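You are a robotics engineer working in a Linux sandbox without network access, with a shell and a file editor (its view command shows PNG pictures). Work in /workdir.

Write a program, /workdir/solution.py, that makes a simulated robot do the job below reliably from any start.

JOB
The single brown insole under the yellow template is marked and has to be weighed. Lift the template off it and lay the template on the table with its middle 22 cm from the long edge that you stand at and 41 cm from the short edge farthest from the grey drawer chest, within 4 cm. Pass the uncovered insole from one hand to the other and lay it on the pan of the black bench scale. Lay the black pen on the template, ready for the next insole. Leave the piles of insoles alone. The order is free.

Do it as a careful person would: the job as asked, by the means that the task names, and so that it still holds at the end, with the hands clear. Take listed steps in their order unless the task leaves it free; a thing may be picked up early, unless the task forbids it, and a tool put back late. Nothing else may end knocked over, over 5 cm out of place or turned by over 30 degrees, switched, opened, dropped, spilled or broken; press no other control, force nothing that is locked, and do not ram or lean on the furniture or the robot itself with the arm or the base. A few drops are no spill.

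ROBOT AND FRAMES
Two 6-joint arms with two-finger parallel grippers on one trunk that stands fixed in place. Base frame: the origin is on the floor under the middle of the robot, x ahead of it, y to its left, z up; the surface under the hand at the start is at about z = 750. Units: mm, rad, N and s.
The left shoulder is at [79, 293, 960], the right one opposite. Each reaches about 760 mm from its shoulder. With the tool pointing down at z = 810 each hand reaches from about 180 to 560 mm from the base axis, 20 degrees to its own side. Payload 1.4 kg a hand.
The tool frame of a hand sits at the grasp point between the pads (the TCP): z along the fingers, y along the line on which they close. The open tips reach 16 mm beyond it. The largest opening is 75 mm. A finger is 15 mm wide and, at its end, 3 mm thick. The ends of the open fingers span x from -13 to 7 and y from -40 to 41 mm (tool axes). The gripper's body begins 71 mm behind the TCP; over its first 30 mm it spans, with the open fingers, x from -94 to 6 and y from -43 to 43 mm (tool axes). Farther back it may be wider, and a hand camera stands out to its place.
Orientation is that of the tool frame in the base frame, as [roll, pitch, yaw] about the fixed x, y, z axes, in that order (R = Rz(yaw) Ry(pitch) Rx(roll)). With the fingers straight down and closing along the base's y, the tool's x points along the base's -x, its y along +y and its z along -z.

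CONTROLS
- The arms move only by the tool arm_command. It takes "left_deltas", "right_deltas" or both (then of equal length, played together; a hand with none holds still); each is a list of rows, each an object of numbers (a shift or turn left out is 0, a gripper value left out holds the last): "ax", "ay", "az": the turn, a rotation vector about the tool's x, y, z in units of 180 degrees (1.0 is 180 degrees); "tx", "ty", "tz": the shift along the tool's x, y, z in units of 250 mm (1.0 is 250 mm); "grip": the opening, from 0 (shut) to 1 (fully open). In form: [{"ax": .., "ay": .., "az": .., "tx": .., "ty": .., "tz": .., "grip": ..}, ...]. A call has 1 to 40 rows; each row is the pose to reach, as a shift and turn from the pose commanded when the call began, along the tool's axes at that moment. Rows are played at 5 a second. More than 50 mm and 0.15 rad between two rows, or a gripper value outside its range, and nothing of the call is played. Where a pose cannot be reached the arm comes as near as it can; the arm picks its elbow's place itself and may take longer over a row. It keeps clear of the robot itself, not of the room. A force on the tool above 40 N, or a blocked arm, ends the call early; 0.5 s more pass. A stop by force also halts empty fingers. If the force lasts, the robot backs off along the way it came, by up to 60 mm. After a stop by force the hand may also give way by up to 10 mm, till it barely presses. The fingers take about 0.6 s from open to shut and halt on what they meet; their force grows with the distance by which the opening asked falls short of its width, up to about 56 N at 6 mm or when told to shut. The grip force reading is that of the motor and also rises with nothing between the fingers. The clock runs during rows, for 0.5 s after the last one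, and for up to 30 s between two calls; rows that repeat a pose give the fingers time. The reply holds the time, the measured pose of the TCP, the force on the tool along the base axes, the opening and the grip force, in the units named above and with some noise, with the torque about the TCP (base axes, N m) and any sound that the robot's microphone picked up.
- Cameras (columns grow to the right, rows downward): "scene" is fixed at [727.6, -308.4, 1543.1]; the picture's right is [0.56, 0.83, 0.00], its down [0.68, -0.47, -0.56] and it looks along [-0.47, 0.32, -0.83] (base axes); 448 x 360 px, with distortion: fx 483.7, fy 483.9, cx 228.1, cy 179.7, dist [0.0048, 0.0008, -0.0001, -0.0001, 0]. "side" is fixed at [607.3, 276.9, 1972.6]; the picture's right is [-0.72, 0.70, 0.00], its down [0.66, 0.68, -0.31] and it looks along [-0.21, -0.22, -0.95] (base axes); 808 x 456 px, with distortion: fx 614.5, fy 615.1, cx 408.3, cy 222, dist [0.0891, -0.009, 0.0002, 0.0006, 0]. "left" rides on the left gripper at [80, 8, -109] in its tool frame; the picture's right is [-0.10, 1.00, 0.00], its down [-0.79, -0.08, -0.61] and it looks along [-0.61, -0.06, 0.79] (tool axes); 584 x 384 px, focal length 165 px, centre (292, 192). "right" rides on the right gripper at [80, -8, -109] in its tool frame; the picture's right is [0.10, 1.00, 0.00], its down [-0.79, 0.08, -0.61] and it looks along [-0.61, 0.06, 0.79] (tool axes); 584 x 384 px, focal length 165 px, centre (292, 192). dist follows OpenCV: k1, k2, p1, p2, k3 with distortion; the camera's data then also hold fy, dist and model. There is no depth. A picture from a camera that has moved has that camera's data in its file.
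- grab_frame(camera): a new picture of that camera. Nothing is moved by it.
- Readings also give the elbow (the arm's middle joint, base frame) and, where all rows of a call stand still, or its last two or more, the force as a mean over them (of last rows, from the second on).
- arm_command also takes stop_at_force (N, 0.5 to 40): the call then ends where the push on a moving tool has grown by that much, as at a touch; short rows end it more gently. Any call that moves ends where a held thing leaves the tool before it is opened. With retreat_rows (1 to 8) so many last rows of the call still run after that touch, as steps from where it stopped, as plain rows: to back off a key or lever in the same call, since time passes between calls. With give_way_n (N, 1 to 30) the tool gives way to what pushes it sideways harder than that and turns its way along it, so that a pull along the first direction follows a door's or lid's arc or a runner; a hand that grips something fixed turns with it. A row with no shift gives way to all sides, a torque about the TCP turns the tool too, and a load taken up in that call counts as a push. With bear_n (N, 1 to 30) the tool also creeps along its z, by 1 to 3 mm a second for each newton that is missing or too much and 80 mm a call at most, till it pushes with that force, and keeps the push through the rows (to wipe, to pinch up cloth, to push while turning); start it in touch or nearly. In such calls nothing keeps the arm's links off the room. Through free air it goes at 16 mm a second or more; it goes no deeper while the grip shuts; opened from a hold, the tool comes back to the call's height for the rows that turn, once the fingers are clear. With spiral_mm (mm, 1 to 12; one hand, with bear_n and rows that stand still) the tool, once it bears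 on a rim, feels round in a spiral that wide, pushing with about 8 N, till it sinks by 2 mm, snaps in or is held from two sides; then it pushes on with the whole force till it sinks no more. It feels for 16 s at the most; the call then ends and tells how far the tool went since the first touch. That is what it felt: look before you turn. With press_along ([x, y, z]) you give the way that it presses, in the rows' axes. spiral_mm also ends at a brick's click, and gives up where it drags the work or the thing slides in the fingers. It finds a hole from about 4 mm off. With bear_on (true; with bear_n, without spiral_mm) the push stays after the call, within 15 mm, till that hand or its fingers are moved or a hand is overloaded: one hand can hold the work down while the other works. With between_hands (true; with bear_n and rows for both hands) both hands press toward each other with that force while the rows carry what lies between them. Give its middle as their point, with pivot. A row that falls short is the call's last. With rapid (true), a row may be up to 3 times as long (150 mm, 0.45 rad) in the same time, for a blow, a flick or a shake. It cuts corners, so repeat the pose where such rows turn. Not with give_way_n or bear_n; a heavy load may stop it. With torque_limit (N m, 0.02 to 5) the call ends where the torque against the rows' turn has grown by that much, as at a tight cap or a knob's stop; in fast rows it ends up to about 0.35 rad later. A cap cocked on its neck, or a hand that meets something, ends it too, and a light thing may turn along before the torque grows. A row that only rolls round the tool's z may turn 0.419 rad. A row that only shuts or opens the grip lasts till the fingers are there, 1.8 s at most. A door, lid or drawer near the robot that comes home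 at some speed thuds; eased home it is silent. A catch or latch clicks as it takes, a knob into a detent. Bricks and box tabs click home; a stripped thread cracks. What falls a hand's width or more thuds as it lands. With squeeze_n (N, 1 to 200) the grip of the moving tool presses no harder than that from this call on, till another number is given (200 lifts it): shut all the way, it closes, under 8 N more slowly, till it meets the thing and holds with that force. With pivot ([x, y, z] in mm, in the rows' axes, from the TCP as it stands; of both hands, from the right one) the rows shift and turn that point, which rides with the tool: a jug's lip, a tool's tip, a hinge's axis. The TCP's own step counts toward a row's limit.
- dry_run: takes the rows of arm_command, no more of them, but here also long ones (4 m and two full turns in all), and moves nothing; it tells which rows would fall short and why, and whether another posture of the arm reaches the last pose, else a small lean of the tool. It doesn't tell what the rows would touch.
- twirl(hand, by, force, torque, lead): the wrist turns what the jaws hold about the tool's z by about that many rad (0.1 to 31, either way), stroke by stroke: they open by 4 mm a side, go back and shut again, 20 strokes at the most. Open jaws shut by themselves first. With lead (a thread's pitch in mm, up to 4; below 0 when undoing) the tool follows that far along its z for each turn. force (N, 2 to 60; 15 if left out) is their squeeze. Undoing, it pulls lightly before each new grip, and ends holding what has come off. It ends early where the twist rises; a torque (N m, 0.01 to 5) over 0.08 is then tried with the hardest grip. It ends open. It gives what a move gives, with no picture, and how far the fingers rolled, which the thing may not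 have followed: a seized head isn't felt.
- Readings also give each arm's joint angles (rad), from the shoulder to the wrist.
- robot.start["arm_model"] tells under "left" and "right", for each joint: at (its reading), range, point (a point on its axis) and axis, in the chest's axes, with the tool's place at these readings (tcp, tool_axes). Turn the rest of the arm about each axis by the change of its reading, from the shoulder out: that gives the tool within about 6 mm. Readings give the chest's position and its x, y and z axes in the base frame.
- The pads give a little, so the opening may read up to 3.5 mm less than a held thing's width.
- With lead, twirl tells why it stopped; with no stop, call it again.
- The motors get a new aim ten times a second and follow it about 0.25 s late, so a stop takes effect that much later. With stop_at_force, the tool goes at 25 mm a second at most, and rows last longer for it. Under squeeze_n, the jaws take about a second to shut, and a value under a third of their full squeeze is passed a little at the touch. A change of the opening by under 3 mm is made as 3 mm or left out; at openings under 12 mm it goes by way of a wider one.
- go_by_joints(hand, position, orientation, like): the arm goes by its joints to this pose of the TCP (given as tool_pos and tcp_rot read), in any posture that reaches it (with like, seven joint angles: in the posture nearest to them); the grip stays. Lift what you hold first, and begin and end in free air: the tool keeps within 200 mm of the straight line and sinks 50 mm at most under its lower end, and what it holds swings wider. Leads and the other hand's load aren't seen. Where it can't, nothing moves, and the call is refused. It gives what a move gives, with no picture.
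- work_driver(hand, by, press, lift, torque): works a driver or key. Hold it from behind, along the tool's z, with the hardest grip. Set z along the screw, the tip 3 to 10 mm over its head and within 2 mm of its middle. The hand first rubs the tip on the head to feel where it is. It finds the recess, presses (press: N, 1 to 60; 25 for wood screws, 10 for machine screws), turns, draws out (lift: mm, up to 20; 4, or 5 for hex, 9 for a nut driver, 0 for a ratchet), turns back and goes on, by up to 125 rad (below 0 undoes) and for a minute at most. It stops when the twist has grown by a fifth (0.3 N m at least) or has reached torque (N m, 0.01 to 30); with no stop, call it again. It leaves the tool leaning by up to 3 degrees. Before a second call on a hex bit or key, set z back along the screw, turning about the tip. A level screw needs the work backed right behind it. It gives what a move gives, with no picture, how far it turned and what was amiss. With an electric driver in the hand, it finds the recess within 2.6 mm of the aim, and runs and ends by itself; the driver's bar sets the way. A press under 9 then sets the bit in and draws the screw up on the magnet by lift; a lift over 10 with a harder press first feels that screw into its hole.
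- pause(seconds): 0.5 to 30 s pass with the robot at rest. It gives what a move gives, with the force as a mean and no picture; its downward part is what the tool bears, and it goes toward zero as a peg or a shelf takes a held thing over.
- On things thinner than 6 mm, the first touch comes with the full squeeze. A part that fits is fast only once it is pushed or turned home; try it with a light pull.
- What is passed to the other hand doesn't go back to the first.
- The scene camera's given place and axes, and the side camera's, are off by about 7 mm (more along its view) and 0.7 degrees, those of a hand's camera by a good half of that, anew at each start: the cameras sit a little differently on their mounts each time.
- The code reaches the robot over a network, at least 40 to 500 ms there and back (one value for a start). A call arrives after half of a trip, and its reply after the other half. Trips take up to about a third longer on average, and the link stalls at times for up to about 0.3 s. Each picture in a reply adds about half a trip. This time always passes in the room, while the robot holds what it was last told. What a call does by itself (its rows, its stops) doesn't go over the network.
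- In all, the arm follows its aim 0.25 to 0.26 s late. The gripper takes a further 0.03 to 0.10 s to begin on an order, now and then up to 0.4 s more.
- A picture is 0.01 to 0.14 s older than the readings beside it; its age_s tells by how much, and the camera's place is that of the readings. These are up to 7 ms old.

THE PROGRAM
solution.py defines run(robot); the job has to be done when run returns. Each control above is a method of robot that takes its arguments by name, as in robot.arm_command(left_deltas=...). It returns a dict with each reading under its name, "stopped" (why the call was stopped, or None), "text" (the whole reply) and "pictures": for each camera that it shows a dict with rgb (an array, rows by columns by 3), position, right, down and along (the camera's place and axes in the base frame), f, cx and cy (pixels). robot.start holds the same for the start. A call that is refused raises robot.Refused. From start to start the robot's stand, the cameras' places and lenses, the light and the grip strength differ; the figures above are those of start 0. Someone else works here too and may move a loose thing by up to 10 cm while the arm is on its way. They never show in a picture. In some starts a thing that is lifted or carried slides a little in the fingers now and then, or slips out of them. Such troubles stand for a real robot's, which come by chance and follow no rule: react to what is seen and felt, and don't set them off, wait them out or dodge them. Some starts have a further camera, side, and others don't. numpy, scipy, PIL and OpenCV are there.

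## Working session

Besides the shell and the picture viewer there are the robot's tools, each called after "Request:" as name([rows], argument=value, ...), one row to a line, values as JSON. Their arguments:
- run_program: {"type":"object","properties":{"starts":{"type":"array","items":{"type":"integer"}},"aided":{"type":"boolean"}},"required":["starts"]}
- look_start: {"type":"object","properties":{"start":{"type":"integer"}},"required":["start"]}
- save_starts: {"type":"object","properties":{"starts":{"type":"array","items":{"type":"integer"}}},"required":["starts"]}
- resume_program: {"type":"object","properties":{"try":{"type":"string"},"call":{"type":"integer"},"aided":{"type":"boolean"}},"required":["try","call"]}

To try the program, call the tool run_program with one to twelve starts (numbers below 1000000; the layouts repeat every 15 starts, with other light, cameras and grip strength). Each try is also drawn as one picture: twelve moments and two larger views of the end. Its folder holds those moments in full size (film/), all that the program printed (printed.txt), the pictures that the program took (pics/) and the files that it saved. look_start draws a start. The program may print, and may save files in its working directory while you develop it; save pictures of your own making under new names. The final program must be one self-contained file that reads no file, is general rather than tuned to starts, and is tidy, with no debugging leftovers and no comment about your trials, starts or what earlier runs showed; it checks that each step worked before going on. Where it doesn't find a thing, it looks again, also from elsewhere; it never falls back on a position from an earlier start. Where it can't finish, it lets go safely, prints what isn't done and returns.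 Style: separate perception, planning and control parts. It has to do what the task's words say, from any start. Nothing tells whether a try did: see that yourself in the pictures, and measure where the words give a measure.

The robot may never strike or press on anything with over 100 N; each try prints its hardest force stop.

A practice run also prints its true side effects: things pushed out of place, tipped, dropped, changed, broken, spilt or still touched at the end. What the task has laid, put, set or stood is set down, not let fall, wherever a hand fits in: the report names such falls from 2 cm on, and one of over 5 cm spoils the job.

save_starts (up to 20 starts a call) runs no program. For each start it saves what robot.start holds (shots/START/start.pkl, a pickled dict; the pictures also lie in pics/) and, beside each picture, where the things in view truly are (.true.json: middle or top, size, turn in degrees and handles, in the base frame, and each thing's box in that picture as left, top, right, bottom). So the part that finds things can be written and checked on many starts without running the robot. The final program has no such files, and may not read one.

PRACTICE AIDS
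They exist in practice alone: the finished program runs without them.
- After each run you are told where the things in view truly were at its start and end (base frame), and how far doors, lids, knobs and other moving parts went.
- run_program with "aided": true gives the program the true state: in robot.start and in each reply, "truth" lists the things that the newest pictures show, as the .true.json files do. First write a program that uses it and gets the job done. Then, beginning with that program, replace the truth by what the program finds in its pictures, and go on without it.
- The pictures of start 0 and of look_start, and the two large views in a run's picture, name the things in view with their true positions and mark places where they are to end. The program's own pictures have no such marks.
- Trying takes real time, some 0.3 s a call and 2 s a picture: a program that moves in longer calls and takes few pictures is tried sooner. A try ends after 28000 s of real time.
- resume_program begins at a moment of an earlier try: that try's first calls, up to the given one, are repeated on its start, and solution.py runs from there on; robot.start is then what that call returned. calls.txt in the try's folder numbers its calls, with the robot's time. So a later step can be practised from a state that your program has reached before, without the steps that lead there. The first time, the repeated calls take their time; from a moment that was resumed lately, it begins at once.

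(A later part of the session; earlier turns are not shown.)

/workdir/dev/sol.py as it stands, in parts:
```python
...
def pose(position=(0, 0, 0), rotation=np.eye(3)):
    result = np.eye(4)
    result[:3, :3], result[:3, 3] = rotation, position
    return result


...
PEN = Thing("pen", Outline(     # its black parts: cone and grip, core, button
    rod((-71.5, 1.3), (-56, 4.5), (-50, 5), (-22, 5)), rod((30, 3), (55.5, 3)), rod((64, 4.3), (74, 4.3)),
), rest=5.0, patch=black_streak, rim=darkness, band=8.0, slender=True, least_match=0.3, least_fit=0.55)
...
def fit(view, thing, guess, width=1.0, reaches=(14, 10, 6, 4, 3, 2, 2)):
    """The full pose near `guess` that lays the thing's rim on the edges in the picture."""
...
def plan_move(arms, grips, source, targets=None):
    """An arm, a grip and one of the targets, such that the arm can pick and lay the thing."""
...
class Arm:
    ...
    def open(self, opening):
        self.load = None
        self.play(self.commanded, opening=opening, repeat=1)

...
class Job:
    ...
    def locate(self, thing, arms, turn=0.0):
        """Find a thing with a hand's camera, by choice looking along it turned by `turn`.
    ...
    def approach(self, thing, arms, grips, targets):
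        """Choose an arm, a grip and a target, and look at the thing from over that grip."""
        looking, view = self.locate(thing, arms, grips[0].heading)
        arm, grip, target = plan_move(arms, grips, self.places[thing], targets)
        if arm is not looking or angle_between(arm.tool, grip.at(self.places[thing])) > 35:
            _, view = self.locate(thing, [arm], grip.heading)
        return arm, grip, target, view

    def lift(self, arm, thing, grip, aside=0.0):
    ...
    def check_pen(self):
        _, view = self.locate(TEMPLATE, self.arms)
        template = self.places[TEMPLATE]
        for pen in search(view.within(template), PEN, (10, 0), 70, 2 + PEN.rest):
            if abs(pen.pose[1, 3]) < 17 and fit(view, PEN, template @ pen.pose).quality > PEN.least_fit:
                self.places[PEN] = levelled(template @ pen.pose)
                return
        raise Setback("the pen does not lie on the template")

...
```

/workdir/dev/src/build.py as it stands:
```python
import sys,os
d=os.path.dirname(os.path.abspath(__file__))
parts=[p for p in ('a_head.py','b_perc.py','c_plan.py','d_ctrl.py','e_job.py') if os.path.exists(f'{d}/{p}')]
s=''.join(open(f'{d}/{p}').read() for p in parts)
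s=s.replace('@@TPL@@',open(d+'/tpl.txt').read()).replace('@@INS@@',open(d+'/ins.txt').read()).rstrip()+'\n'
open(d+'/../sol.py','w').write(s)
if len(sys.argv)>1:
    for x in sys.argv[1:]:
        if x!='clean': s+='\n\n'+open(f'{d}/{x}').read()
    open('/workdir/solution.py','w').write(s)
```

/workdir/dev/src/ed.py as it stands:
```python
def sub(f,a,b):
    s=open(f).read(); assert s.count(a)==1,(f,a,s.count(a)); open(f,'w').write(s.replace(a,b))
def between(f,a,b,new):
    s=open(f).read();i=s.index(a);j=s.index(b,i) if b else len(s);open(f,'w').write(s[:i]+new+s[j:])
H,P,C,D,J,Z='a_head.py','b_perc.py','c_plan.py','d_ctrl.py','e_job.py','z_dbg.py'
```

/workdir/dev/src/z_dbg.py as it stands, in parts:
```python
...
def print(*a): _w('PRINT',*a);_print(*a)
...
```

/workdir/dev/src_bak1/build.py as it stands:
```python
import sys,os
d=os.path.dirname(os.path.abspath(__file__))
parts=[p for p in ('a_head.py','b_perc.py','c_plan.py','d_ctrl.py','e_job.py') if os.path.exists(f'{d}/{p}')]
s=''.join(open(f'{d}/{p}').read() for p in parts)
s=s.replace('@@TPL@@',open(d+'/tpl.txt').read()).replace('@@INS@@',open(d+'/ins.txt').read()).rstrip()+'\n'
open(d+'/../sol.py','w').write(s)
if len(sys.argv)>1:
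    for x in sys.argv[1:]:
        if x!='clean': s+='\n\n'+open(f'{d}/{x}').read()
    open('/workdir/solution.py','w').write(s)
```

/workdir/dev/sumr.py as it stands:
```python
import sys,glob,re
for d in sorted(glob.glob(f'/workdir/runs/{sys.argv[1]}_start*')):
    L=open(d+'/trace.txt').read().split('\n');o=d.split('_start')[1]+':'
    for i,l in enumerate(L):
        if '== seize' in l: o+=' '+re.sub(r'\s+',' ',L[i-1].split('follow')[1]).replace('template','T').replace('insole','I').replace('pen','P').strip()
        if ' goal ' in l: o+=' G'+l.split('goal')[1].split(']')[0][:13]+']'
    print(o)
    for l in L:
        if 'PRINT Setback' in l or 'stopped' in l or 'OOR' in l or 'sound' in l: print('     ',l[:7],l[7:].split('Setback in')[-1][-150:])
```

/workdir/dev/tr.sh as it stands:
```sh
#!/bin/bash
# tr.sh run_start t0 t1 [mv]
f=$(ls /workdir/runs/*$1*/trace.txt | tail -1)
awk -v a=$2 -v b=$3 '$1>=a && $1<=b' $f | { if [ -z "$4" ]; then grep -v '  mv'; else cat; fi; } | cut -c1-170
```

```bash
cd /workdir/dev/src; cat > /tmp/e.py <<'E'
from ed import *
sub(J,'''            _, view = self.locate(thing, [arm], grip.heading)
        return''','''            _, view = self.locate(thing, [arm], grip.heading)
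            _, grip, target = plan_move([arm], grips, self.places[thing], targets)
        return''')
sub(J,"abs(pen.pose[1, 3]) < 17 and fit(view, PEN, template @ pen.pose).quality > PEN.least_fit:","abs(pen.pose[1, 3]) < 17 and pen.quality > 0.35:")
E
PYTHONPATH=. python3 /tmp/e.py; python3 build.py z_dbg.py; cd ..; ./tr.sh 033_start122 12 42 1 | cut -c1-150 | head -60
```

```text
  13.1     mv l [521.7 202.1 914.8] err [ 2.5 -0.3 -5.2] F [6.4 0.3 2.1] o 75.0 0.1   
  13.1   mount 0.97 [-5.   2.9  3.7]
  13.1   search 5 template 0.77 [608.   60.9] -45; 0.45 [686.  -13.1] 135;
  13.1   fit 5 template 0.96 w1.00 [605.2  65.3 760.7] [  1.8  -0.1 -43.7]
  13.1   fit 5 insole 0.84 w1.00 [616.6  59.9 749.4] [ -4.3  -0.8 -44.1]
  13.1   long [450.6  98. ] -44.7 585
  13.1   short [849.6 233.9] -134.3 315
  13.1 goal [578.2 -84.1 758. ] [  0.    0.  -44.6]
  13.1 == pick
  15.0     mv l [563.7 107.3 877.7] err [-1.8  3.9  2.7] F [-10.9   3.3  -1.5] o 75.0 0.1   
  15.0   mount 0.87 [-4.9  2.9  3.6]
  15.0   search 6 template 0.83 [605.2  59.3] -45; 0.47 [683.2 -16.7] 135; 0.40 [603.2   7.3] 6;
  15.0   fit 6 template 0.97 w1.00 [604.5  60.9 758.3] [  1.1  -0.7 -43.9]
  15.0 plan left -23 0.0 42 [578.2 -84.1 758. ] [  0.    0.  -44.6]
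  15.0 == lift
  16.7     mv l [593.4  80.2 812.1] err [4.8 2.  8.6] F [-1.7  1.3  2.1] o 44.0 0.1   
  17.6     mv l [586.9  78.5 801.3] err [3.5 2.4 6.4] F [1.1 0.7 1.3] o 44.0 0.0   
  17.6   fit 7 template 0.98 w1.00 [605.9  59.9 758.2] [  0.8  -0.6 -44.4]
  17.6  follow template [-26.2   0.2  43.2]
  18.7     mv l [588.7  76.6 776.7] err [1.7 1.7 5.6] F [-4.1  0.5  2.5] o 44.0 0.1   
  18.7   fit 8 template 1.00 w1.00 [607.   61.4 758. ] [  0.7  -0.6 -44.2]
  18.7  follow template [-23.7  -2.   19.1]
  19.9     mv l [587.2  78.3 765. ] err [-2.6  1.1  1.3] F [-5.6  1.8  1.3] o 44.0 0.0   
  20.8     mv l [596.8  76.5 773.7] err [ 2.3 -1.1  5.7] F [ 4.9 -2.1 -0.3] o 44.0 0.0   
  21.6     mv l [592.3  78.4 768.7] err [ 2.9 -1.6  5.1] F [-1.4 -0.5  1.5] o 44.0 0.1   
  21.6   fit 9 template 0.98 w1.00 [607.6  62.9 758. ] [  0.6  -0.6 -44.1]
  21.6  follow template [-22.1   0.1  10.6]
  22.8     mv l [591.3  80.1 767.4] err [ 2.  -1.8  3.2] F [ 2.2 -1.6  0.6] o 44.0 0.0   
  23.6     mv l [590.8  81.9 765.1] err [ 0.5 -0.3 -0.9] F [ 2.  -0.6 -0.4] o 44.0 0.0   
  24.4     mv l [589.3  82.3 765. ] err [-2.3  1.6 -5.1] F [-5.1  2.  -0.4] o 44.0 0.1   
  25.3     mv l [592.6  80.7 768. ] err [-2.   2.  -6.5] F [-2.   0.8 -1.3] o 44.0 0.1   
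  26.2     mv l [593.5  80.1 768.7] err [-0.9  1.8 -7.1] F [ 2.5 -0.2 -1.4] o 44.0 0.0   
  26.2   fit 10 template 0.98 w1.00 [607.6  62.4 759. ] [  0.6  -0.7 -44.1]
  26.2  follow template [-22.9   2.7  10. ]
  27.4     mv l [593.7  79.9 768.7] err [-0.7  1.6 -4.6] F [ 8.9 -3.  -0.9] o 44.0 0.1   
  28.4     mv l [593.9  80.3 768.5] err [-0.5  2.  -2.3] F [0.5 0.8 0.5] o 44.0 0.1   
  29.3     mv l [595.1  79.3 769.1] err [0.6 1.  0.8] F [ 0.2 -0.1  0.8] o 44.0 0.0   
  30.1     mv l [596.9  79.  769.8] err [2.3 0.8 3.9] F [ 0.4 -0.1  1.9] o 44.0 0.0   
  31.0     mv l [597.9  78.6 770.3] err [3.2 0.4 6.9] F [ 0.4 -0.4  2. ] o 44.0 0.1   
  31.8     mv l [598.1  78.4 769.4] err [3.4 0.2 8.5] F [ 1.  -1.1  2. ] o 44.0 0.0   
  32.8     mv l [598.1  78.3 766.1] err [3.4 0.1 7.7] F [-0.8 -0.6  3.4] o 44.0 0.0   
  33.6     mv l [597.9  78.5 763.4] err [3.2 0.3 7.5] F [ 1.7 -0.7  1.5] o 44.0 0.1   
  34.5     mv l [597.6  78.5 761.2] err [2.9 0.3 7.8] F [ 1.  -0.4  1.8] o 44.0 0.0   
  35.5     mv l [598.7  78.1 760.5] err [ 3.9 -0.1  9.5] F [-1.2 -0.3  2.1] o 44.0 0.0   
  36.4     mv l [600.3  77.7 760.3] err [ 5.4 -0.4 11.8] F [-3.7  0.4  2.6] o 44.0 0.0   
  37.2     mv l [602.   76.5 759.9] err [ 7.  -1.5 13.8] F [-2.4  1.8  3.6] o 44.0 0.0   
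  37.2 touch True [602.   76.5 759.9]
  37.2   fit 11 template 0.99 w1.00 [608.   62.9 757.9] [  0.8  -0.7 -44.3]
  37.2  follow template [-13.9   5.3   2. ]
  37.2 == seize
  39.3     mv l [601.7  76.3 759.8] err [ 6.7 -1.7 13.7] F [-1.9  0.1  3.4] o 33.9 34.1   
  41.0     mv l [595.8  79.2 781.6] err [ -5.4   2.7 -16. ] F [ 0.5 -0.1 -3.5] o 33.9 33.6   
  42.0     mv l [600.9  76.3 797. ] err [ -6.1   2.7 -16.8] F [ 0.3  0.2 -2.8] o 33.9 33.7   
  42.0   fit 12 template 0.97 w1.00 [613.5  61.  795.3] [  0.4  -1.1 -44.3]
  42.0  load template [-20.    2.    1.9] [ 1.  -1.8  0.3] 33.9 33.7
  42.0 == carry
```

Request:
run_program(starts=[123,124,125,126,127,128,129,130,131,132,133,134])

```text
start 123: the program ran to its end; ended at 210 s after 202 calls; force stops 0; side effects: none; picture: runs/034_start123/film.png
truly, at the start (base frame, mm): left marking template middle [537.0, 134.0, 759.0], turned -45.0 degrees; table marking spot top [516.0, -49.0, 750.0], turned -135.0 degrees; right insole middle [545.0, 135.0, 756.0], turned -45.0 degrees; bench scale pan top [416.0, -190.0, 768.0], turned -135.0 degrees; pen middle [341.0, 24.0, 755.0], turned -108.0 degrees; bench scale tare button middle [303.0, -155.0, 769.0], slid to -0.0 (shut 0.0, open 2.0); bench scale middle [403.0, -177.0, 759.0], turned -135.0 degrees; paper slip middle [576.0, -237.0, 751.0], its own corners [[568.0, -193.0, 750.0], [532.0, -228.0, 750.0], [585.0, -281.0, 750.0], [620.0, -245.0, 750.0]], 100% lying open; marked left insole middle [308.0, -444.0, 805.0], turned 136.0 degrees; marked left insole middle [308.0, -454.0, 818.0], turned 132.0 degrees; marked left insole middle [324.0, -432.0, 768.0], turned 137.0 degrees; marked left insole middle [318.0, -447.0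, 793.0], turned 136.0 degrees; marked left insole middle [311.0, -460.0, 824.0], turned 131.0 degrees; marked left insole middle [321.0, -452.0, 799.0], turned 135.0 degrees; marked left insole middle [314.0, -457.0, 812.0], turned 132.0 degrees; marked left insole middle [327.0, -450.0, 787.0], turned 138.0 degrees
truly, at the end (base frame, mm): left marking template middle [500.0, -19.0, 755.0], turned -46.0 degrees; table marking spot top [516.0, -49.0, 750.0], turned -135.0 degrees; right insole middle [418.0, -186.0, 773.0], turned -135.0 degrees; bench scale pan top [416.0, -190.0, 768.0], turned -135.0 degrees; pen middle [510.0, -26.0, 764.0], turned -45.0 degrees; marked left insole middle [311.0, -460.0, 824.0], turned 131.0 degrees; marked left insole middle [308.0, -454.0, 818.0], turned 132.0 degrees; marked left insole middle [314.0, -457.0, 812.0], turned 132.0 degrees; marked left insole middle [308.0, -444.0, 805.0], turned 136.0 degrees; marked left insole middle [321.0, -452.0, 799.0], turned 135.0 degrees; marked left insole middle [318.0, -447.0, 793.0], turned 136.0 degrees; marked left insole middle [327.0, -450.0, 787.0], turned 138.0 degrees; marked left insole middle [335.0, -449.0, 781.0], turned 138.0 degrees; marked left insole middle [330.0, -446.0, 775.0], turned 136.0 degrees; marked left insole middle [324.0, -432.0, 768.0], turned 137.0 degrees; marked left insole middle [335.0, -441.0, 761.0], turned 142.0 degrees
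truly, parts that move: bench scale tare button slides from 0 (shut) to 2 (open) mm: -0 at the start, -0 to -0 on the way, -0 at the end
Done: laying the template at its place on the table
Done: passing the insole from hand to hand onto the scale
Done: laying the pen on the template

start 124: the program ran to its end; ended at 207 s after 197 calls; force stops 0; side effects: none; picture: runs/034_start124/film.png
truly, at the start (base frame, mm): left marking template middle [572.0, 98.0, 759.0], turned -45.0 degrees; table marking spot top [552.0, -85.0, 750.0], turned -135.0 degrees; right insole middle [580.0, 99.0, 756.0], turned -45.0 degrees; bench scale pan top [451.0, -225.0, 768.0], turned -135.0 degrees; pen middle [376.0, -11.0, 755.0], turned -108.0 degrees; bench scale tare button middle [339.0, -190.0, 769.0], slid to -0.0 (shut 0.0, open 2.0); bench scale middle [438.0, -212.0, 759.0], turned -135.0 degrees; marked left insole middle [344.0, -479.0, 805.0], turned 136.0 degrees; marked left insole middle [344.0, -489.0, 818.0], turned 132.0 degrees; marked left insole middle [359.0, -467.0, 768.0], turned 137.0 degrees; marked left insole middle [346.0, -495.0, 824.0], turned 131.0 degrees; marked left insole middle [354.0, -482.0, 793.0], turned 136.0 degrees; marked left insole middle [349.0, -492.0, 812.0], turned 132.0 degrees; marked left insole middle [356.0, -487.0, 799.0], turned 135.0 degrees; marked left insole middle [362.0, -486.0, 787.0], turned 138.0 degrees; paper slip middle [612.0, -272.0, 751.0], its own corners [[603.0, -228.0, 750.0], [568.0, -264.0, 750.0], [620.0, -316.0, 750.0], [655.0, -281.0, 750.0]], 100% lying open
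truly, at the end (base frame, mm): left marking template middle [542.0, -59.0, 755.0], turned -46.0 degrees; table marking spot top [552.0, -85.0, 750.0], turned -135.0 degrees; right insole middle [449.0, -222.0, 773.0], turned -137.0 degrees; bench scale pan top [451.0, -225.0, 768.0], turned -135.0 degrees; pen middle [554.0, -67.0, 764.0], turned -45.0 degrees; marked left insole middle [346.0, -495.0, 824.0], turned 131.0 degrees; marked left insole middle [344.0, -489.0, 818.0], turned 132.0 degrees; marked left insole middle [344.0, -479.0, 805.0], turned 136.0 degrees; marked left insole middle [349.0, -492.0, 812.0], turned 132.0 degrees; marked left insole middle [356.0, -487.0, 799.0], turned 135.0 degrees; marked left insole middle [354.0, -482.0, 793.0], turned 136.0 degrees; marked left insole middle [362.0, -486.0, 787.0], turned 138.0 degrees; marked left insole middle [370.0, -485.0, 781.0], turned 138.0 degrees; marked left insole middle [359.0, -467.0, 768.0], turned 137.0 degrees; marked left insole middle [365.0, -482.0, 775.0], turned 136.0 degrees; marked left insole middle [371.0, -476.0, 761.0], turned 142.0 degrees
truly, parts that move: bench scale tare button slides from 0 (shut) to 2 (open) mm: -0 at the start, -0 to -0 on the way, -0 at the end
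Done: laying the template at its place on the table
Done: passing the insole from hand to hand onto the scale
Done: laying the pen on the template

start 125: the program ran to its end; ended at 349 s after 270 calls; force stops 0; side effects: none; picture: runs/034_start125/film.png
truly, at the start (base frame, mm): left marking template middle [572.0, 169.0, 759.0], turned -45.0 degrees; table marking spot top [552.0, -14.0, 750.0], turned -135.0 degrees; right insole middle [580.0, 170.0, 756.0], turned -45.0 degrees; bench scale pan top [451.0, -154.0, 768.0], turned -135.0 degrees; pen middle [376.0, 59.0, 755.0], turned -108.0 degrees; bench scale tare button middle [339.0, -119.0, 769.0], slid to -0.0 (shut 0.0, open 2.0); bench scale middle [438.0, -141.0, 759.0], turned -135.0 degrees; left insole middle [681.0, 267.0, 791.0], turned -45.0 degrees; left insole middle [679.0, 273.0, 785.0], turned -45.0 degrees; marked left insole middle [344.0, -408.0, 805.0], turned 136.0 degrees; marked left insole middle [344.0, -418.0, 818.0], turned 132.0 degrees; left insole middle [690.0, 285.0, 780.0], turned -46.0 degrees; marked left insole middle [346.0, -425.0, 824.0], turned 131.0 degrees; marked left insole middle [349.0, -422.0, 812.0], turned 132.0 degrees; marked left insole middle [354.0, -411.0, 793.0], turned 136.0 degrees; marked left insole middle [356.0, -416.0, 799.0], turned 135.0 degrees
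truly, at the end (base frame, mm): left marking template middle [541.0, 16.0, 755.0], turned -46.0 degrees; table marking spot top [552.0, -14.0, 750.0], turned -135.0 degrees; right insole middle [443.0, -152.0, 773.0], turned -132.0 degrees; bench scale pan top [451.0, -154.0, 768.0], turned -135.0 degrees; pen middle [548.0, 13.0, 764.0], turned -47.0 degrees; marked left insole middle [346.0, -425.0, 824.0], turned 131.0 degrees; marked left insole middle [344.0, -418.0, 818.0], turned 132.0 degrees; marked left insole middle [349.0, -422.0, 812.0], turned 132.0 degrees; marked left insole middle [344.0, -408.0, 805.0], turned 136.0 degrees; marked left insole middle [356.0, -416.0, 799.0], turned 135.0 degrees; marked left insole middle [354.0, -411.0, 793.0], turned 136.0 degrees; marked left insole middle [363.0, -415.0, 787.0], turned 138.0 degrees; marked left insole middle [371.0, -414.0, 781.0], turned 138.0 degrees; marked left insole middle [365.0, -411.0, 775.0], turned 136.0 degrees; marked left insole middle [359.0, -396.0, 768.0], turned 137.0 degrees; marked left insole middle [371.0, -405.0, 761.0], turned 142.0 degrees
truly, parts that move: bench scale tare button slides from 0 (shut) to 2 (open) mm: -0 at the start, -0 to -0 on the way, -0 at the end
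Setback in passing the insole from hand to hand onto the scale: the insole has moved.
Done: laying the template at its place on the table
Done: passing the insole from hand to hand onto the scale
Done: laying the pen on the template

start 126: the program ran to its end; ended at 197 s after 202 calls; force stops 0; side effects: none; picture: runs/034_start126/film.png
truly, at the start (base frame, mm): left marking template middle [501.0, 99.0, 759.0], turned -45.0 degrees; table marking spot top [481.0, -85.0, 750.0], turned -135.0 degrees; right insole middle [510.0, 100.0, 756.0], turned -45.0 degrees; bench scale pan top [380.0, -225.0, 768.0], turned -135.0 degrees; pen middle [305.0, -11.0, 755.0], turned -108.0 degrees; bench scale tare button middle [268.0, -190.0, 769.0], slid to -0.0 (shut 0.0, open 2.0); bench scale middle [368.0, -212.0, 759.0], turned -135.0 degrees; paper slip middle [541.0, -272.0, 751.0], its own corners [[532.0, -228.0, 750.0], [497.0, -264.0, 750.0], [549.0, -316.0, 750.0], [585.0, -281.0, 750.0]], 100% lying open; marked left insole middle [273.0, -479.0, 805.0], turned 136.0 degrees; marked left insole middle [273.0, -489.0, 818.0], turned 132.0 degrees; wedge insole middle [643.0, -206.0, 835.0], turned -148.0 degrees; wedge insole middle [645.0, -216.0, 842.0], turned -148.0 degrees; marked left insole middle [275.0, -495.0, 824.0], turned 131.0 degrees; wedge insole middle [636.0, -194.0, 812.0], turned -147.0 degrees; wedge insole middle [642.0, -209.0, 828.0], turned -145.0 degrees; marked left insole middle [279.0, -492.0, 812.0], turned 132.0 degrees
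truly, at the end (base frame, mm): left marking template middle [471.0, -47.0, 755.0], turned -45.0 degrees; table marking spot top [481.0, -85.0, 750.0], turned -135.0 degrees; right insole middle [376.0, -228.0, 773.0], turned -136.0 degrees; bench scale pan top [380.0, -225.0, 768.0], turned -135.0 degrees; pen middle [482.0, -55.0, 764.0], turned -45.0 degrees; marked left insole middle [275.0, -495.0, 824.0], turned 131.0 degrees; marked left insole middle [273.0, -489.0, 818.0], turned 132.0 degrees; marked left insole middle [279.0, -492.0, 812.0], turned 132.0 degrees; marked left insole middle [273.0, -479.0, 805.0], turned 136.0 degrees; marked left insole middle [285.0, -487.0, 799.0], turned 135.0 degrees; marked left insole middle [283.0, -482.0, 793.0], turned 136.0 degrees; marked left insole middle [292.0, -486.0, 787.0], turned 138.0 degrees; marked left insole middle [300.0, -485.0, 781.0], turned 138.0 degrees; marked left insole middle [294.0, -482.0, 775.0], turned 136.0 degrees; marked left insole middle [289.0, -467.0, 768.0], turned 137.0 degrees; marked left insole middle [300.0, -476.0, 761.0], turned 142.0 degrees
truly, parts that move: bench scale tare button slides from 0 (shut) to 2 (open) mm: -0 at the start, -0 to -0 on the way, -0 at the end
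Done: laying the template at its place on the table
Done: passing the insole from hand to hand onto the scale
Done: laying the pen on the template

start 127: the program ran to its end; ended at 261 s after 257 calls; force stops 0; side effects: none; picture: runs/034_start127/film.png
truly, at the start (base frame, mm): left marking template middle [608.0, 205.0, 759.0], turned -45.0 degrees; table marking spot top [587.0, 21.0, 750.0], turned -135.0 degrees; right insole middle [616.0, 206.0, 756.0], turned -45.0 degrees; bench scale pan top [486.0, -119.0, 768.0], turned -135.0 degrees; pen middle [412.0, 95.0, 755.0], turned -108.0 degrees; bench scale tare button middle [374.0, -84.0, 769.0], slid to -0.0 (shut 0.0, open 2.0); bench scale middle [474.0, -106.0, 759.0], turned -135.0 degrees; marked left insole middle [379.0, -373.0, 805.0], turned 136.0 degrees; marked left insole middle [379.0, -383.0, 818.0], turned 132.0 degrees; marked left insole middle [381.0, -389.0, 824.0], turned 131.0 degrees; marked left insole middle [394.0, -361.0, 768.0], turned 137.0 degrees; marked left insole middle [389.0, -376.0, 793.0], turned 136.0 degrees; marked left insole middle [385.0, -386.0, 812.0], turned 132.0 degrees; marked left insole middle [391.0, -381.0, 799.0], turned 135.0 degrees; marked left insole middle [398.0, -380.0, 787.0], turned 138.0 degrees; marked left insole middle [400.0, -376.0, 775.0], turned 136.0 degrees
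truly, at the end (base frame, mm): left marking template middle [575.0, 51.0, 755.0], turned -47.0 degrees; table marking spot top [587.0, 21.0, 750.0], turned -135.0 degrees; right insole middle [490.0, -119.0, 773.0], turned -136.0 degrees; bench scale pan top [487.0, -119.0, 768.0], turned -135.0 degrees; pen middle [583.0, 48.0, 764.0], turned -47.0 degrees; marked left insole middle [381.0, -389.0, 824.0], turned 131.0 degrees; marked left insole middle [379.0, -383.0, 818.0], turned 132.0 degrees; marked left insole middle [385.0, -386.0, 812.0], turned 132.0 degrees; marked left insole middle [379.0, -373.0, 805.0], turned 136.0 degrees; marked left insole middle [391.0, -381.0, 799.0], turned 135.0 degrees; marked left insole middle [389.0, -376.0, 793.0], turned 136.0 degrees; marked left insole middle [398.0, -380.0, 787.0], turned 138.0 degrees; marked left insole middle [406.0, -379.0, 781.0], turned 138.0 degrees; marked left insole middle [400.0, -376.0, 775.0], turned 136.0 degrees; marked left insole middle [394.0, -361.0, 768.0], turned 137.0 degrees; marked left insole middle [406.0, -370.0, 761.0], turned 142.0 degrees
truly, parts that move: bench scale tare button slides from 0 (shut) to 2 (open) mm: -0 at the start, -0 to -0 on the way, -0 at the end
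Setback in laying the template at its place on the table: the fingers are not astride the template.
Done: laying the template at its place on the table
Done: passing the insole from hand to hand onto the scale
Done: laying the pen on the template

start 128: the program ran to its end; ended at 287 s after 222 calls; force stops 0; side effects: none; picture: runs/034_start128/film.png
truly, at the start (base frame, mm): left marking template middle [608.0, 63.0, 759.0], turned -45.0 degrees; table marking spot top [587.0, -120.0, 750.0], turned -135.0 degrees; right insole middle [616.0, 64.0, 756.0], turned -45.0 degrees; bench scale pan top [486.0, -260.0, 768.0], turned -135.0 degrees; pen middle [412.0, -47.0, 755.0], turned -108.0 degrees; bench scale tare button middle [374.0, -226.0, 769.0], slid to -0.0 (shut 0.0, open 2.0); bench scale middle [474.0, -247.0, 759.0], turned -135.0 degrees; paper slip middle [647.0, -308.0, 751.0], its own corners [[638.0, -264.0, 750.0], [603.0, -299.0, 750.0], [655.0, -351.0, 750.0], [691.0, -316.0, 750.0]], 100% lying open; marked left insole middle [379.0, -514.0, 805.0], turned 136.0 degrees; marked left insole middle [394.0, -502.0, 768.0], turned 137.0 degrees; marked left insole middle [379.0, -524.0, 818.0], turned 132.0 degrees; marked left insole middle [389.0, -517.0, 793.0], turned 136.0 degrees; marked left insole middle [381.0, -531.0, 824.0], turned 131.0 degrees; marked left insole middle [385.0, -528.0, 812.0], turned 132.0 degrees; marked left insole middle [391.0, -522.0, 799.0], turned 135.0 degrees; marked left insole middle [398.0, -521.0, 787.0], turned 138.0 degrees
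truly, at the end (base frame, mm): left marking template middle [575.0, -102.0, 755.0], turned -46.0 degrees; table marking spot top [587.0, -120.0, 750.0], turned -135.0 degrees; right insole middle [492.0, -264.0, 773.0], turned -132.0 degrees; bench scale pan top [486.0, -260.0, 768.0], turned -135.0 degrees; pen middle [591.0, -110.0, 764.0], turned 149.0 degrees; marked left insole middle [379.0, -524.0, 818.0], turned 132.0 degrees; marked left insole middle [381.0, -531.0, 824.0], turned 131.0 degrees; marked left insole middle [379.0, -514.0, 805.0], turned 136.0 degrees; marked left insole middle [385.0, -528.0, 812.0], turned 132.0 degrees; marked left insole middle [391.0, -522.0, 799.0], turned 135.0 degrees; marked left insole middle [389.0, -517.0, 793.0], turned 136.0 degrees; marked left insole middle [398.0, -521.0, 787.0], turned 138.0 degrees; marked left insole middle [394.0, -502.0, 768.0], turned 137.0 degrees; marked left insole middle [406.0, -520.0, 781.0], turned 138.0 degrees; marked left insole middle [400.0, -517.0, 775.0], turned 136.0 degrees; bench scale tare button middle [374.0, -226.0, 769.0], slid to -0.0 (shut 0.0, open 2.0)
truly, parts that move: bench scale tare button slides from 0 (shut) to 2 (open) mm: -0 at the start, -0 to -0 on the way, -0 at the end
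Done: laying the template at its place on the table
Done: passing the insole from hand to hand onto the scale
Done: laying the pen on the template

start 129: the program ran to its end; ended at 309 s after 211 calls; force stops 0; side effects: none; picture: runs/034_start129/film.png
truly, at the start (base frame, mm): left marking template middle [537.0, 134.0, 759.0], turned -45.0 degrees; table marking spot top [516.0, -49.0, 750.0], turned -135.0 degrees; right insole middle [545.0, 135.0, 756.0], turned -45.0 degrees; bench scale pan top [416.0, -189.0, 768.0], turned -135.0 degrees; pen middle [341.0, 24.0, 755.0], turned -108.0 degrees; bench scale tare button middle [303.0, -155.0, 769.0], slid to -0.0 (shut 0.0, open 2.0); bench scale middle [403.0, -177.0, 759.0], turned -135.0 degrees; marked left insole middle [308.0, -443.0, 805.0], turned 136.0 degrees; marked left insole middle [309.0, -454.0, 818.0], turned 132.0 degrees; marked left insole middle [311.0, -460.0, 824.0], turned 131.0 degrees; marked left insole middle [314.0, -457.0, 812.0], turned 132.0 degrees; marked left insole middle [319.0, -447.0, 793.0], turned 136.0 degrees; marked left insole middle [321.0, -452.0, 799.0], turned 135.0 degrees; paper slip middle [576.0, -237.0, 751.0], its own corners [[568.0, -193.0, 750.0], [533.0, -228.0, 750.0], [585.0, -281.0, 750.0], [620.0, -245.0, 750.0]], 100% lying open; marked left insole middle [324.0, -432.0, 768.0], turned 137.0 degrees; marked left insole middle [327.0, -450.0, 787.0], turned 138.0 degrees
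truly, at the end (base frame, mm): left marking template middle [511.0, -13.0, 755.0], turned -46.0 degrees; table marking spot top [516.0, -49.0, 750.0], turned -135.0 degrees; right insole middle [413.0, -191.0, 773.0], turned -136.0 degrees; bench scale pan top [416.0, -189.0, 768.0], turned -135.0 degrees; pen middle [523.0, -23.0, 764.0], turned -45.0 degrees; marked left insole middle [311.0, -460.0, 824.0], turned 131.0 degrees; marked left insole middle [309.0, -454.0, 818.0], turned 132.0 degrees; marked left insole middle [314.0, -457.0, 812.0], turned 132.0 degrees; marked left insole middle [308.0, -443.0, 805.0], turned 136.0 degrees; marked left insole middle [321.0, -452.0, 799.0], turned 135.0 degrees; marked left insole middle [319.0, -447.0, 793.0], turned 136.0 degrees; marked left insole middle [327.0, -450.0, 787.0], turned 138.0 degrees; marked left insole middle [335.0, -449.0, 781.0], turned 138.0 degrees; marked left insole middle [330.0, -446.0, 775.0], turned 136.0 degrees; marked left insole middle [324.0, -432.0, 768.0], turned 137.0 degrees; marked left insole middle [336.0, -441.0, 761.0], turned 142.0 degrees
truly, parts that move: bench scale tare button slides from 0 (shut) to 2 (open) mm: -0 at the start, -0 to -0 on the way, -0 at the end
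Done: laying the template at its place on the table
Done: passing the insole from hand to hand onto the scale
Done: laying the pen on the template

start 130: the program ran to its end; ended at 285 s after 195 calls; force stops 0; side effects: none; picture: runs/034_start130/film.png
truly, at the start (base frame, mm): left marking template middle [572.0, 98.0, 759.0], turned -45.0 degrees; table marking spot top [552.0, -85.0, 750.0], turned -135.0 degrees; right insole middle [580.0, 99.0, 756.0], turned -45.0 degrees; bench scale pan top [451.0, -225.0, 768.0], turned -135.0 degrees; pen middle [376.0, -11.0, 755.0], turned -108.0 degrees; bench scale tare button middle [339.0, -190.0, 769.0], slid to -0.0 (shut 0.0, open 2.0); bench scale middle [438.0, -212.0, 759.0], turned -135.0 degrees; marked left insole middle [344.0, -479.0, 805.0], turned 136.0 degrees; marked left insole middle [344.0, -489.0, 818.0], turned 132.0 degrees; marked left insole middle [346.0, -495.0, 824.0], turned 131.0 degrees; marked left insole middle [349.0, -492.0, 812.0], turned 132.0 degrees; marked left insole middle [354.0, -482.0, 793.0], turned 136.0 degrees; marked left insole middle [356.0, -487.0, 799.0], turned 135.0 degrees; marked left insole middle [359.0, -467.0, 768.0], turned 137.0 degrees; marked left insole middle [362.0, -486.0, 787.0], turned 138.0 degrees; marked left insole middle [370.0, -485.0, 781.0], turned 138.0 degrees
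truly, at the end (base frame, mm): left marking template middle [545.0, -53.0, 755.0], turned -46.0 degrees; table marking spot top [552.0, -85.0, 750.0], turned -135.0 degrees; right insole middle [456.0, -227.0, 773.0], turned -136.0 degrees; bench scale pan top [451.0, -225.0, 768.0], turned -135.0 degrees; pen middle [556.0, -60.0, 764.0], turned -46.0 degrees; marked left insole middle [346.0, -495.0, 824.0], turned 131.0 degrees; marked left insole middle [344.0, -489.0, 818.0], turned 132.0 degrees; marked left insole middle [344.0, -479.0, 805.0], turned 136.0 degrees; marked left insole middle [349.0, -492.0, 812.0], turned 132.0 degrees; marked left insole middle [356.0, -487.0, 799.0], turned 135.0 degrees; marked left insole middle [354.0, -482.0, 793.0], turned 136.0 degrees; marked left insole middle [362.0, -486.0, 787.0], turned 138.0 degrees; marked left insole middle [370.0, -485.0, 781.0], turned 138.0 degrees; marked left insole middle [359.0, -467.0, 768.0], turned 137.0 degrees; marked left insole middle [365.0, -482.0, 775.0], turned 136.0 degrees; marked left insole middle [371.0, -476.0, 761.0], turned 142.0 degrees
truly, parts that move: bench scale tare button slides from 0 (shut) to 2 (open) mm: -0 at the start, -0 to -0 on the way, -0 at the end
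Done: laying the template at its place on the table
Done: passing the insole from hand to hand onto the scale
Done: laying the pen on the template

start 131: the program ran to its end; ended at 248 s after 201 calls; force stops 0; side effects: none; picture: runs/034_start131/film.png
truly, at the start (base frame, mm): left marking template middle [572.0, 169.0, 759.0], turned -45.0 degrees; table marking spot top [552.0, -14.0, 750.0], turned -135.0 degrees; right insole middle [580.0, 170.0, 756.0], turned -45.0 degrees; bench scale pan top [451.0, -154.0, 768.0], turned -135.0 degrees; pen middle [376.0, 59.0, 755.0], turned -108.0 degrees; bench scale tare button middle [339.0, -120.0, 769.0], slid to -0.0 (shut 0.0, open 2.0); bench scale middle [438.0, -141.0, 759.0], turned -135.0 degrees; marked left insole middle [344.0, -408.0, 805.0], turned 136.0 degrees; marked left insole middle [344.0, -418.0, 818.0], turned 132.0 degrees; marked left insole middle [359.0, -396.0, 768.0], turned 137.0 degrees; marked left insole middle [346.0, -425.0, 824.0], turned 131.0 degrees; marked left insole middle [354.0, -411.0, 793.0], turned 136.0 degrees; marked left insole middle [349.0, -422.0, 812.0], turned 132.0 degrees; marked left insole middle [356.0, -416.0, 799.0], turned 135.0 degrees; marked left insole middle [362.0, -415.0, 787.0], turned 138.0 degrees; marked left insole middle [365.0, -411.0, 775.0], turned 136.0 degrees
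truly, at the end (base frame, mm): left marking template middle [531.0, 12.0, 755.0], turned -47.0 degrees; table marking spot top [552.0, -14.0, 750.0], turned -135.0 degrees; right insole middle [458.0, -162.0, 773.0], turned -135.0 degrees; bench scale pan top [451.0, -154.0, 768.0], turned -135.0 degrees; pen middle [539.0, 5.0, 764.0], turned -47.0 degrees; marked left insole middle [346.0, -425.0, 824.0], turned 131.0 degrees; marked left insole middle [344.0, -418.0, 818.0], turned 132.0 degrees; marked left insole middle [349.0, -422.0, 812.0], turned 132.0 degrees; marked left insole middle [344.0, -408.0, 805.0], turned 136.0 degrees; marked left insole middle [356.0, -416.0, 799.0], turned 135.0 degrees; marked left insole middle [354.0, -411.0, 793.0], turned 136.0 degrees; marked left insole middle [362.0, -415.0, 787.0], turned 138.0 degrees; marked left insole middle [370.0, -414.0, 781.0], turned 138.0 degrees; marked left insole middle [365.0, -411.0, 775.0], turned 136.0 degrees; marked left insole middle [359.0, -396.0, 768.0], turned 137.0 degrees; marked left insole middle [371.0, -406.0, 761.0], turned 142.0 degrees
truly, parts that move: bench scale tare button slides from 0 (shut) to 2 (open) mm: -0 at the start, -0 to -0 on the way, -0 at the end
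Done: laying the template at its place on the table
Done: passing the insole from hand to hand onto the scale
Done: laying the pen on the template

start 132: the program ran to its end; ended at 228 s after 223 calls; force stops 0; side effects: none; picture: runs/034_start132/film.png
truly, at the start (base frame, mm): left marking template middle [572.0, 98.0, 759.0], turned -45.0 degrees; table marking spot top [552.0, -85.0, 750.0], turned -135.0 degrees; right insole middle [580.0, 99.0, 756.0], turned -45.0 degrees; bench scale pan top [451.0, -225.0, 768.0], turned -135.0 degrees; pen middle [376.0, -11.0, 755.0], turned -108.0 degrees; bench scale tare button middle [339.0, -190.0, 769.0], slid to -0.0 (shut 0.0, open 2.0); bench scale middle [438.0, -212.0, 759.0], turned -135.0 degrees; paper slip middle [612.0, -272.0, 751.0], its own corners [[603.0, -228.0, 750.0], [568.0, -264.0, 750.0], [620.0, -316.0, 750.0], [655.0, -281.0, 750.0]], 100% lying open; marked left insole middle [344.0, -479.0, 805.0], turned 136.0 degrees; marked left insole middle [359.0, -467.0, 768.0], turned 137.0 degrees; marked left insole middle [344.0, -489.0, 818.0], turned 132.0 degrees; marked left insole middle [354.0, -482.0, 793.0], turned 136.0 degrees; marked left insole middle [346.0, -495.0, 824.0], turned 131.0 degrees; marked left insole middle [356.0, -487.0, 799.0], turned 135.0 degrees; marked left insole middle [349.0, -492.0, 812.0], turned 132.0 degrees; wedge insole middle [706.0, -194.0, 812.0], turned -147.0 degrees
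truly, at the end (base frame, mm): left marking template middle [533.0, -51.0, 755.0], turned -45.0 degrees; table marking spot top [552.0, -85.0, 750.0], turned -135.0 degrees; right insole middle [441.0, -225.0, 773.0], turned -135.0 degrees; bench scale pan top [451.0, -225.0, 768.0], turned -135.0 degrees; pen middle [545.0, -60.0, 764.0], turned -46.0 degrees; marked left insole middle [346.0, -495.0, 824.0], turned 131.0 degrees; marked left insole middle [344.0, -489.0, 818.0], turned 132.0 degrees; marked left insole middle [344.0, -479.0, 805.0], turned 136.0 degrees; marked left insole middle [349.0, -492.0, 812.0], turned 132.0 degrees; marked left insole middle [356.0, -487.0, 799.0], turned 135.0 degrees; marked left insole middle [354.0, -482.0, 793.0], turned 136.0 degrees; marked left insole middle [362.0, -486.0, 787.0], turned 138.0 degrees; marked left insole middle [370.0, -485.0, 781.0], turned 138.0 degrees; marked left insole middle [359.0, -467.0, 768.0], turned 137.0 degrees; marked left insole middle [365.0, -482.0, 775.0], turned 136.0 degrees; marked left insole middle [371.0, -476.0, 761.0], turned 142.0 degrees
truly, parts that move: bench scale tare button slides from 0 (shut) to 2 (open) mm: -0 at the start, -0 to -0 on the way, -0 at the end
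Done: laying the template at its place on the table
Done: passing the insole from hand to hand onto the scale
Done: laying the pen on the template

start 133: the program ran to its end; ended at 247 s after 221 calls; force stops 0; side effects: none; picture: runs/034_start133/film.png
truly, at the start (base frame, mm): left marking template middle [572.0, 169.0, 759.0], turned -45.0 degrees; table marking spot top [552.0, -14.0, 750.0], turned -135.0 degrees; right insole middle [580.0, 170.0, 756.0], turned -45.0 degrees; bench scale pan top [451.0, -154.0, 768.0], turned -135.0 degrees; pen middle [376.0, 59.0, 755.0], turned -108.0 degrees; bench scale tare button middle [339.0, -120.0, 769.0], slid to -0.0 (shut 0.0, open 2.0); bench scale middle [438.0, -141.0, 759.0], turned -135.0 degrees; marked left insole middle [344.0, -408.0, 805.0], turned 136.0 degrees; marked left insole middle [344.0, -418.0, 818.0], turned 132.0 degrees; marked left insole middle [346.0, -425.0, 824.0], turned 131.0 degrees; marked left insole middle [359.0, -396.0, 768.0], turned 137.0 degrees; marked left insole middle [354.0, -411.0, 793.0], turned 136.0 degrees; marked left insole middle [349.0, -422.0, 812.0], turned 132.0 degrees; marked left insole middle [356.0, -416.0, 799.0], turned 135.0 degrees; marked left insole middle [362.0, -415.0, 787.0], turned 138.0 degrees; marked left insole middle [370.0, -414.0, 781.0], turned 138.0 degrees
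truly, at the end (base frame, mm): left marking template middle [546.0, 8.0, 755.0], turned -46.0 degrees; table marking spot top [552.0, -14.0, 750.0], turned -135.0 degrees; right insole middle [452.0, -152.0, 773.0], turned -134.0 degrees; bench scale pan top [450.0, -156.0, 768.0], turned -134.0 degrees; pen middle [551.0, 5.0, 764.0], turned -45.0 degrees; marked left insole middle [346.0, -425.0, 824.0], turned 131.0 degrees; marked left insole middle [344.0, -418.0, 818.0], turned 132.0 degrees; marked left insole middle [349.0, -422.0, 812.0], turned 132.0 degrees; marked left insole middle [344.0, -408.0, 805.0], turned 136.0 degrees; marked left insole middle [356.0, -416.0, 799.0], turned 135.0 degrees; marked left insole middle [354.0, -411.0, 793.0], turned 136.0 degrees; marked left insole middle [362.0, -415.0, 787.0], turned 138.0 degrees; marked left insole middle [370.0, -414.0, 781.0], turned 138.0 degrees; marked left insole middle [365.0, -411.0, 775.0], turned 136.0 degrees; marked left insole middle [359.0, -396.0, 768.0], turned 137.0 degrees; marked left insole middle [371.0, -406.0, 761.0], turned 142.0 degrees
truly, parts that move: bench scale tare button slides from 0 (shut) to 2 (open) mm: -0 at the start, -0 to -0 on the way, -0 at the end
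Done: laying the template at its place on the table
Done: passing the insole from hand to hand onto the scale
Done: laying the pen on the template

start 134: the program ran to its end; ended at 255 s after 216 calls; force stops 0; side effects: none; picture: runs/034_start134/film.png
truly, at the start (base frame, mm): left marking template middle [572.0, 169.0, 759.0], turned -45.0 degrees; table marking spot top [552.0, -14.0, 750.0], turned -135.0 degrees; right insole middle [580.0, 170.0, 756.0], turned -45.0 degrees; bench scale pan top [451.0, -154.0, 768.0], turned -135.0 degrees; pen middle [376.0, 59.0, 755.0], turned -108.0 degrees; bench scale tare button middle [339.0, -119.0, 769.0], slid to -0.0 (shut 0.0, open 2.0); bench scale middle [438.0, -141.0, 759.0], turned -135.0 degrees; marked left insole middle [344.0, -408.0, 805.0], turned 136.0 degrees; marked left insole middle [344.0, -418.0, 818.0], turned 132.0 degrees; marked left insole middle [346.0, -425.0, 824.0], turned 131.0 degrees; marked left insole middle [349.0, -422.0, 812.0], turned 132.0 degrees; left insole middle [681.0, 267.0, 791.0], turned -45.0 degrees; marked left insole middle [354.0, -411.0, 793.0], turned 136.0 degrees; left insole middle [679.0, 273.0, 785.0], turned -45.0 degrees; marked left insole middle [356.0, -416.0, 799.0], turned 135.0 degrees; marked left insole middle [359.0, -396.0, 768.0], turned 137.0 degrees
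truly, at the end (base frame, mm): left marking template middle [546.0, 19.0, 755.0], turned -46.0 degrees; table marking spot top [552.0, -14.0, 750.0], turned -135.0 degrees; right insole middle [462.0, -152.0, 773.0], turned -135.0 degrees; bench scale pan top [451.0, -154.0, 768.0], turned -135.0 degrees; pen middle [563.0, 8.0, 764.0], turned -46.0 degrees; marked left insole middle [346.0, -425.0, 824.0], turned 131.0 degrees; marked left insole middle [344.0, -418.0, 818.0], turned 132.0 degrees; marked left insole middle [349.0, -422.0, 812.0], turned 132.0 degrees; marked left insole middle [344.0, -408.0, 805.0], turned 136.0 degrees; marked left insole middle [356.0, -416.0, 799.0], turned 135.0 degrees; marked left insole middle [354.0, -411.0, 793.0], turned 136.0 degrees; marked left insole middle [363.0, -415.0, 787.0], turned 138.0 degrees; marked left insole middle [371.0, -414.0, 781.0], turned 138.0 degrees; marked left insole middle [365.0, -411.0, 775.0], turned 136.0 degrees; marked left insole middle [359.0, -396.0, 768.0], turned 137.0 degrees; marked left insole middle [371.0, -405.0, 761.0], turned 142.0 degrees
truly, parts that move: bench scale tare button slides from 0 (shut) to 2 (open) mm: -0 at the start, -0 to -0 on the way, -0 at the end
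Done: laying the template at its place on the table
Done: passing the insole from hand to hand onto the scale
Done: laying the pen on the template
```

```bash
cd /workdir/dev; python3 sumr.py 034 | cut -c1-200; grep -n "== \|PRINT" ../runs/034_start133/trace.txt | awk '{printf "%s %s; ",$2,$4}'; echo; python3 - <<'E'
import re
L=open('/workdir/runs/034_start133/trace.txt').read().split('\n')
i=[k for k,l in enumerate(L) if '== check_insole' in l][0]
print('\n'.join(l[:150] for l in L[i-32:i+1]))
E
```

```text
123: G [499.3 -16.6] T [-22.5 2.1 1.4] I [-79.7 -0.2 -3.8] I [-10.5 -4.6 -6.8] P [ 2.9 -2. -8.8]
124: G [539.7 -50.6] T [-21.8 3.7 2.1] I [-82. -2.6 -2.8] I [-11.9 -3.7 -7.7] P [-0.5 3.1 -6.9]
125: G [536.1  16.9] T [-22.8 0.9 2.9] I [-79.9 0. -2.5] I [-79.2 -2.5 -2.7] I [-9.2 -4.6 -8.8] P [ 1.9 0.1 -6.3]
       145.2   passing the insole from hand to hand onto the scale: the insole has moved.
126: G [464.7 -47.3] T [-23. 2.2 2.9] I [-79.8 0.3 -2.7] I [-13.9 -5.2 -5.3] P [ 2.6 -0.4 -6.1]
127: G [576.4  54.1] T [-16.6 9. 7. ] T [-21.1 2.2 3.5] I [-78.7 0.8 -1.2] I [-8.8 -5.3 -6.2] P [ 2.8 -0. -4.3]
        37.9   laying the template at its place on the table: the fingers are not astride the template.
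128: G [576.7 -90. ] T [-21.6 2.7 4. ] I [-81. -1.4 -0.8] I [-9.7 -5.4 -8.6] P [-0.8 0.9 -6.2]
129: G [506.7 -18.8] T [-20.5 2.9 2.6] I [-78.8 -0.4 -2.5] I [-10.5 -4.6 -5.6] P [ 5.3 4.1 -5.9]
130: G [545.1 -50.8] T [-20. 3.5 2.2] I [-78.8 1.1 -2.8] I [-11.6 -4. -8.4] P [ 2. -0.7 -5.7]
131: G [533.1  15.2] T [-18.8 4. 1.7] I [-81.2 -1.6 -2.8] I [-12.2 -5. -4.5] P [ 2.6 1.3 -7. ]
132: G [529.5 -56.8] T [-21.1 1.7 3.4] I [-76.2 0.9 -1.8] I [-12.6 -4.5 -5.2] P [-0.1 1.6 -4.1]
133: G [544.2  16.2] T [-20.1 4.1 2.9] I [-82.9 -2.3 -1.8] I [-14.4 -2.5 -8.1] P [ 1.7 2.4 -2.9]
134: G [542.7  19.2] T [-20.4 4.6 1.2] I [-80.6 -0.4 -3.5] I [-13.9 -5.8 -8.1] P [ 1.5 0.4 -9.4]
0.0 measure_table; 14.7 pick; 16.8 lift; 40.9 seize; 45.7 carry; 49.9 set_down; 69.6 check_template; 78.7 calibrate; 84.5 pick_insole; 91.3 lift; 103.5 seize; 109.9 hand_over; 109.9 carry; 128.7 seize; 141.5 carry; 149.1 set_down; 163.2 check_insole; 164.5 pick; 174.6 lift; 200.5 seize; 206.4 carry; 210.3 set_down; 226.5 check_pen; 228.7 check_template; 230.3 check_insole; 236.6 check_pen; 243.1 recover; 246.9 Done:; 246.9 Done:; 246.9 Done:; 
 132.3     mv r [474.4 114.7 780.2] err [2.  0.7 3.2] F [-3.8 -1.6  0.2] o 45.5 14.6   
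 133.7     mv l [483.1 169.9 776.7] err [3.4 2.2 3.2] F [-1.5  0.7  1.6] o 75.0 0.1   
 135.3     mv l [488.9 213.6 831. ] err [ -3.8  -2.8 -10. ] F [-0.5  0.  -2.4] o 75.0 0.1   
 136.3     mv l [487.  212.9 852.4] err [-1.7 -0.7 -7.6] F [ 2.3  0.4 -1.3] o 75.0 0.1   
 140.6     mv l [269.  377.9 976.1] err [-0.8 -2.1 -4. ] F [-1.4 -1.5 -2.5] o 75.0 0.1   
 141.5     mv l [269.  377.9 976.1] err [-0.8 -2.1 -4. ] F [-0.3 -0.7 -2.3] o 75.0 0.0   
 141.5   fit 32 insole 0.94 w0.75 [472.5 100.9 786. ] [  9.6   9.3 -96.6]
 141.5  load insole [-14.6  -3.1  -8.1] [ 1.4 -0.1  0.5] 46.8 22.1
 141.5 == carry
 142.7     mv r [471.7 112.4 785.7] err [ -0.6  -1.4 -10.3] F [ 0.7  1.1 -4.1] o 46.8 21.4   
 143.6     mv r [470.1 111.6 797.2] err [ -4.6  -4.1 -12.1] F [-0.6  0.6 -4.3] o 46.8 21.3   
 144.6     mv r [472.9 112.9 798.8] err [ -5.9  -5.6 -12.3] F [-4.5 -4.4 -0.1] o 46.8 22.3   
 147.3     mv r [ 464.1 -128.5  803.9] err [-3.2  0.7 -6.9] F [ 4.1  1.5 -2. ] o 46.5 21.0   
 148.2     mv r [ 463.9 -132.8  802.6] err [-0.8  2.9 -2.7] F [ 4.1  2.  -2.4] o 46.5 21.3   
 149.1     mv r [ 462.4 -136.4  799.9] err [ 0.3  1.6 -1. ] F [ 1.2  0.6 -0.4] o 46.5 20.8   
 149.1   fit 33 insole 0.67 w0.78 [ 445.2 -151.6  809.4] [   9.1   10.5 -130.5]
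 149.1  load insole [-14.6  -3.1  -8.1] [ 1.4 -0.1  0.5] 46.5 20.8
 149.1 == set_down
 150.6     mv r [ 461.6 -136.3  788. ] err [0.5 0.5 2.6] F [-1.7 -0.5  2.4] o 46.5 20.8   
 151.5     mv r [ 459.8 -136.8  783.8] err [-0.9 -1.1  2.1] F [-0.5 -0.7  1.8] o 46.5 20.9   
 152.4     mv r [ 459.  -137.2  781. ] err [-1.6 -1.5  1.8] F [-1.2  0.1  1.3] o 46.5 20.9   
 153.3     mv r [ 459.7 -137.4  777.7] err [-1.  -1.7  1. ] F [0.1 1.3 1.1] o 46.5 21.1   
 154.2     mv r [ 459.5 -137.   776. ] err [-1.1 -1.3  1.8] F [-0.4  1.1  1.4] o 46.5 20.8   
 155.1     mv r [ 460.5 -136.7  774. ] err [-0.2 -1.   2.3] F [-1.   0.3  2.1] o 46.5 21.6   
 156.0     mv r [ 460.7 -135.6  773.8] err [-0.   0.1  4.6] F [-4.3 -1.8  5.6] o 46.5 21.0   
 156.9     mv r [ 462.  -135.5  773.9] err [1.2 0.1 7.1] F [-0.5  0.2  3.8] o 46.5 20.5   
 157.8     mv r [ 463.4 -134.8  773.7] err [2.5 0.7 9.4] F [-2.  -0.4  5.4] o 46.5 20.8   
 157.8 touch True [ 463.4 -134.8  773.7]
 158.7     mv r [ 463.8 -135.5  774.1] err [ 2.9 -0.   5.8] F [-1.2  0.2  1. ] o 46.5 21.1   
 160.0     mv r [ 465.3 -135.2  774.9] err [4.3 0.3 6.5] F [0.4 0.2 2.5] o 74.5 0.0   
 161.7     mv r [ 462.8 -134.5  772.9] err [1.7 0.8 4.7] F [-5.8 -3.7  1.5] o 74.5 0.0   
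 163.2     mv r [ 458.7 -136.6  835.9] err [-3.7 -2.  -7. ] F [-1.3 -0.7 -4.4] o 74.5 0.0   
 163.2 == check_insole
```

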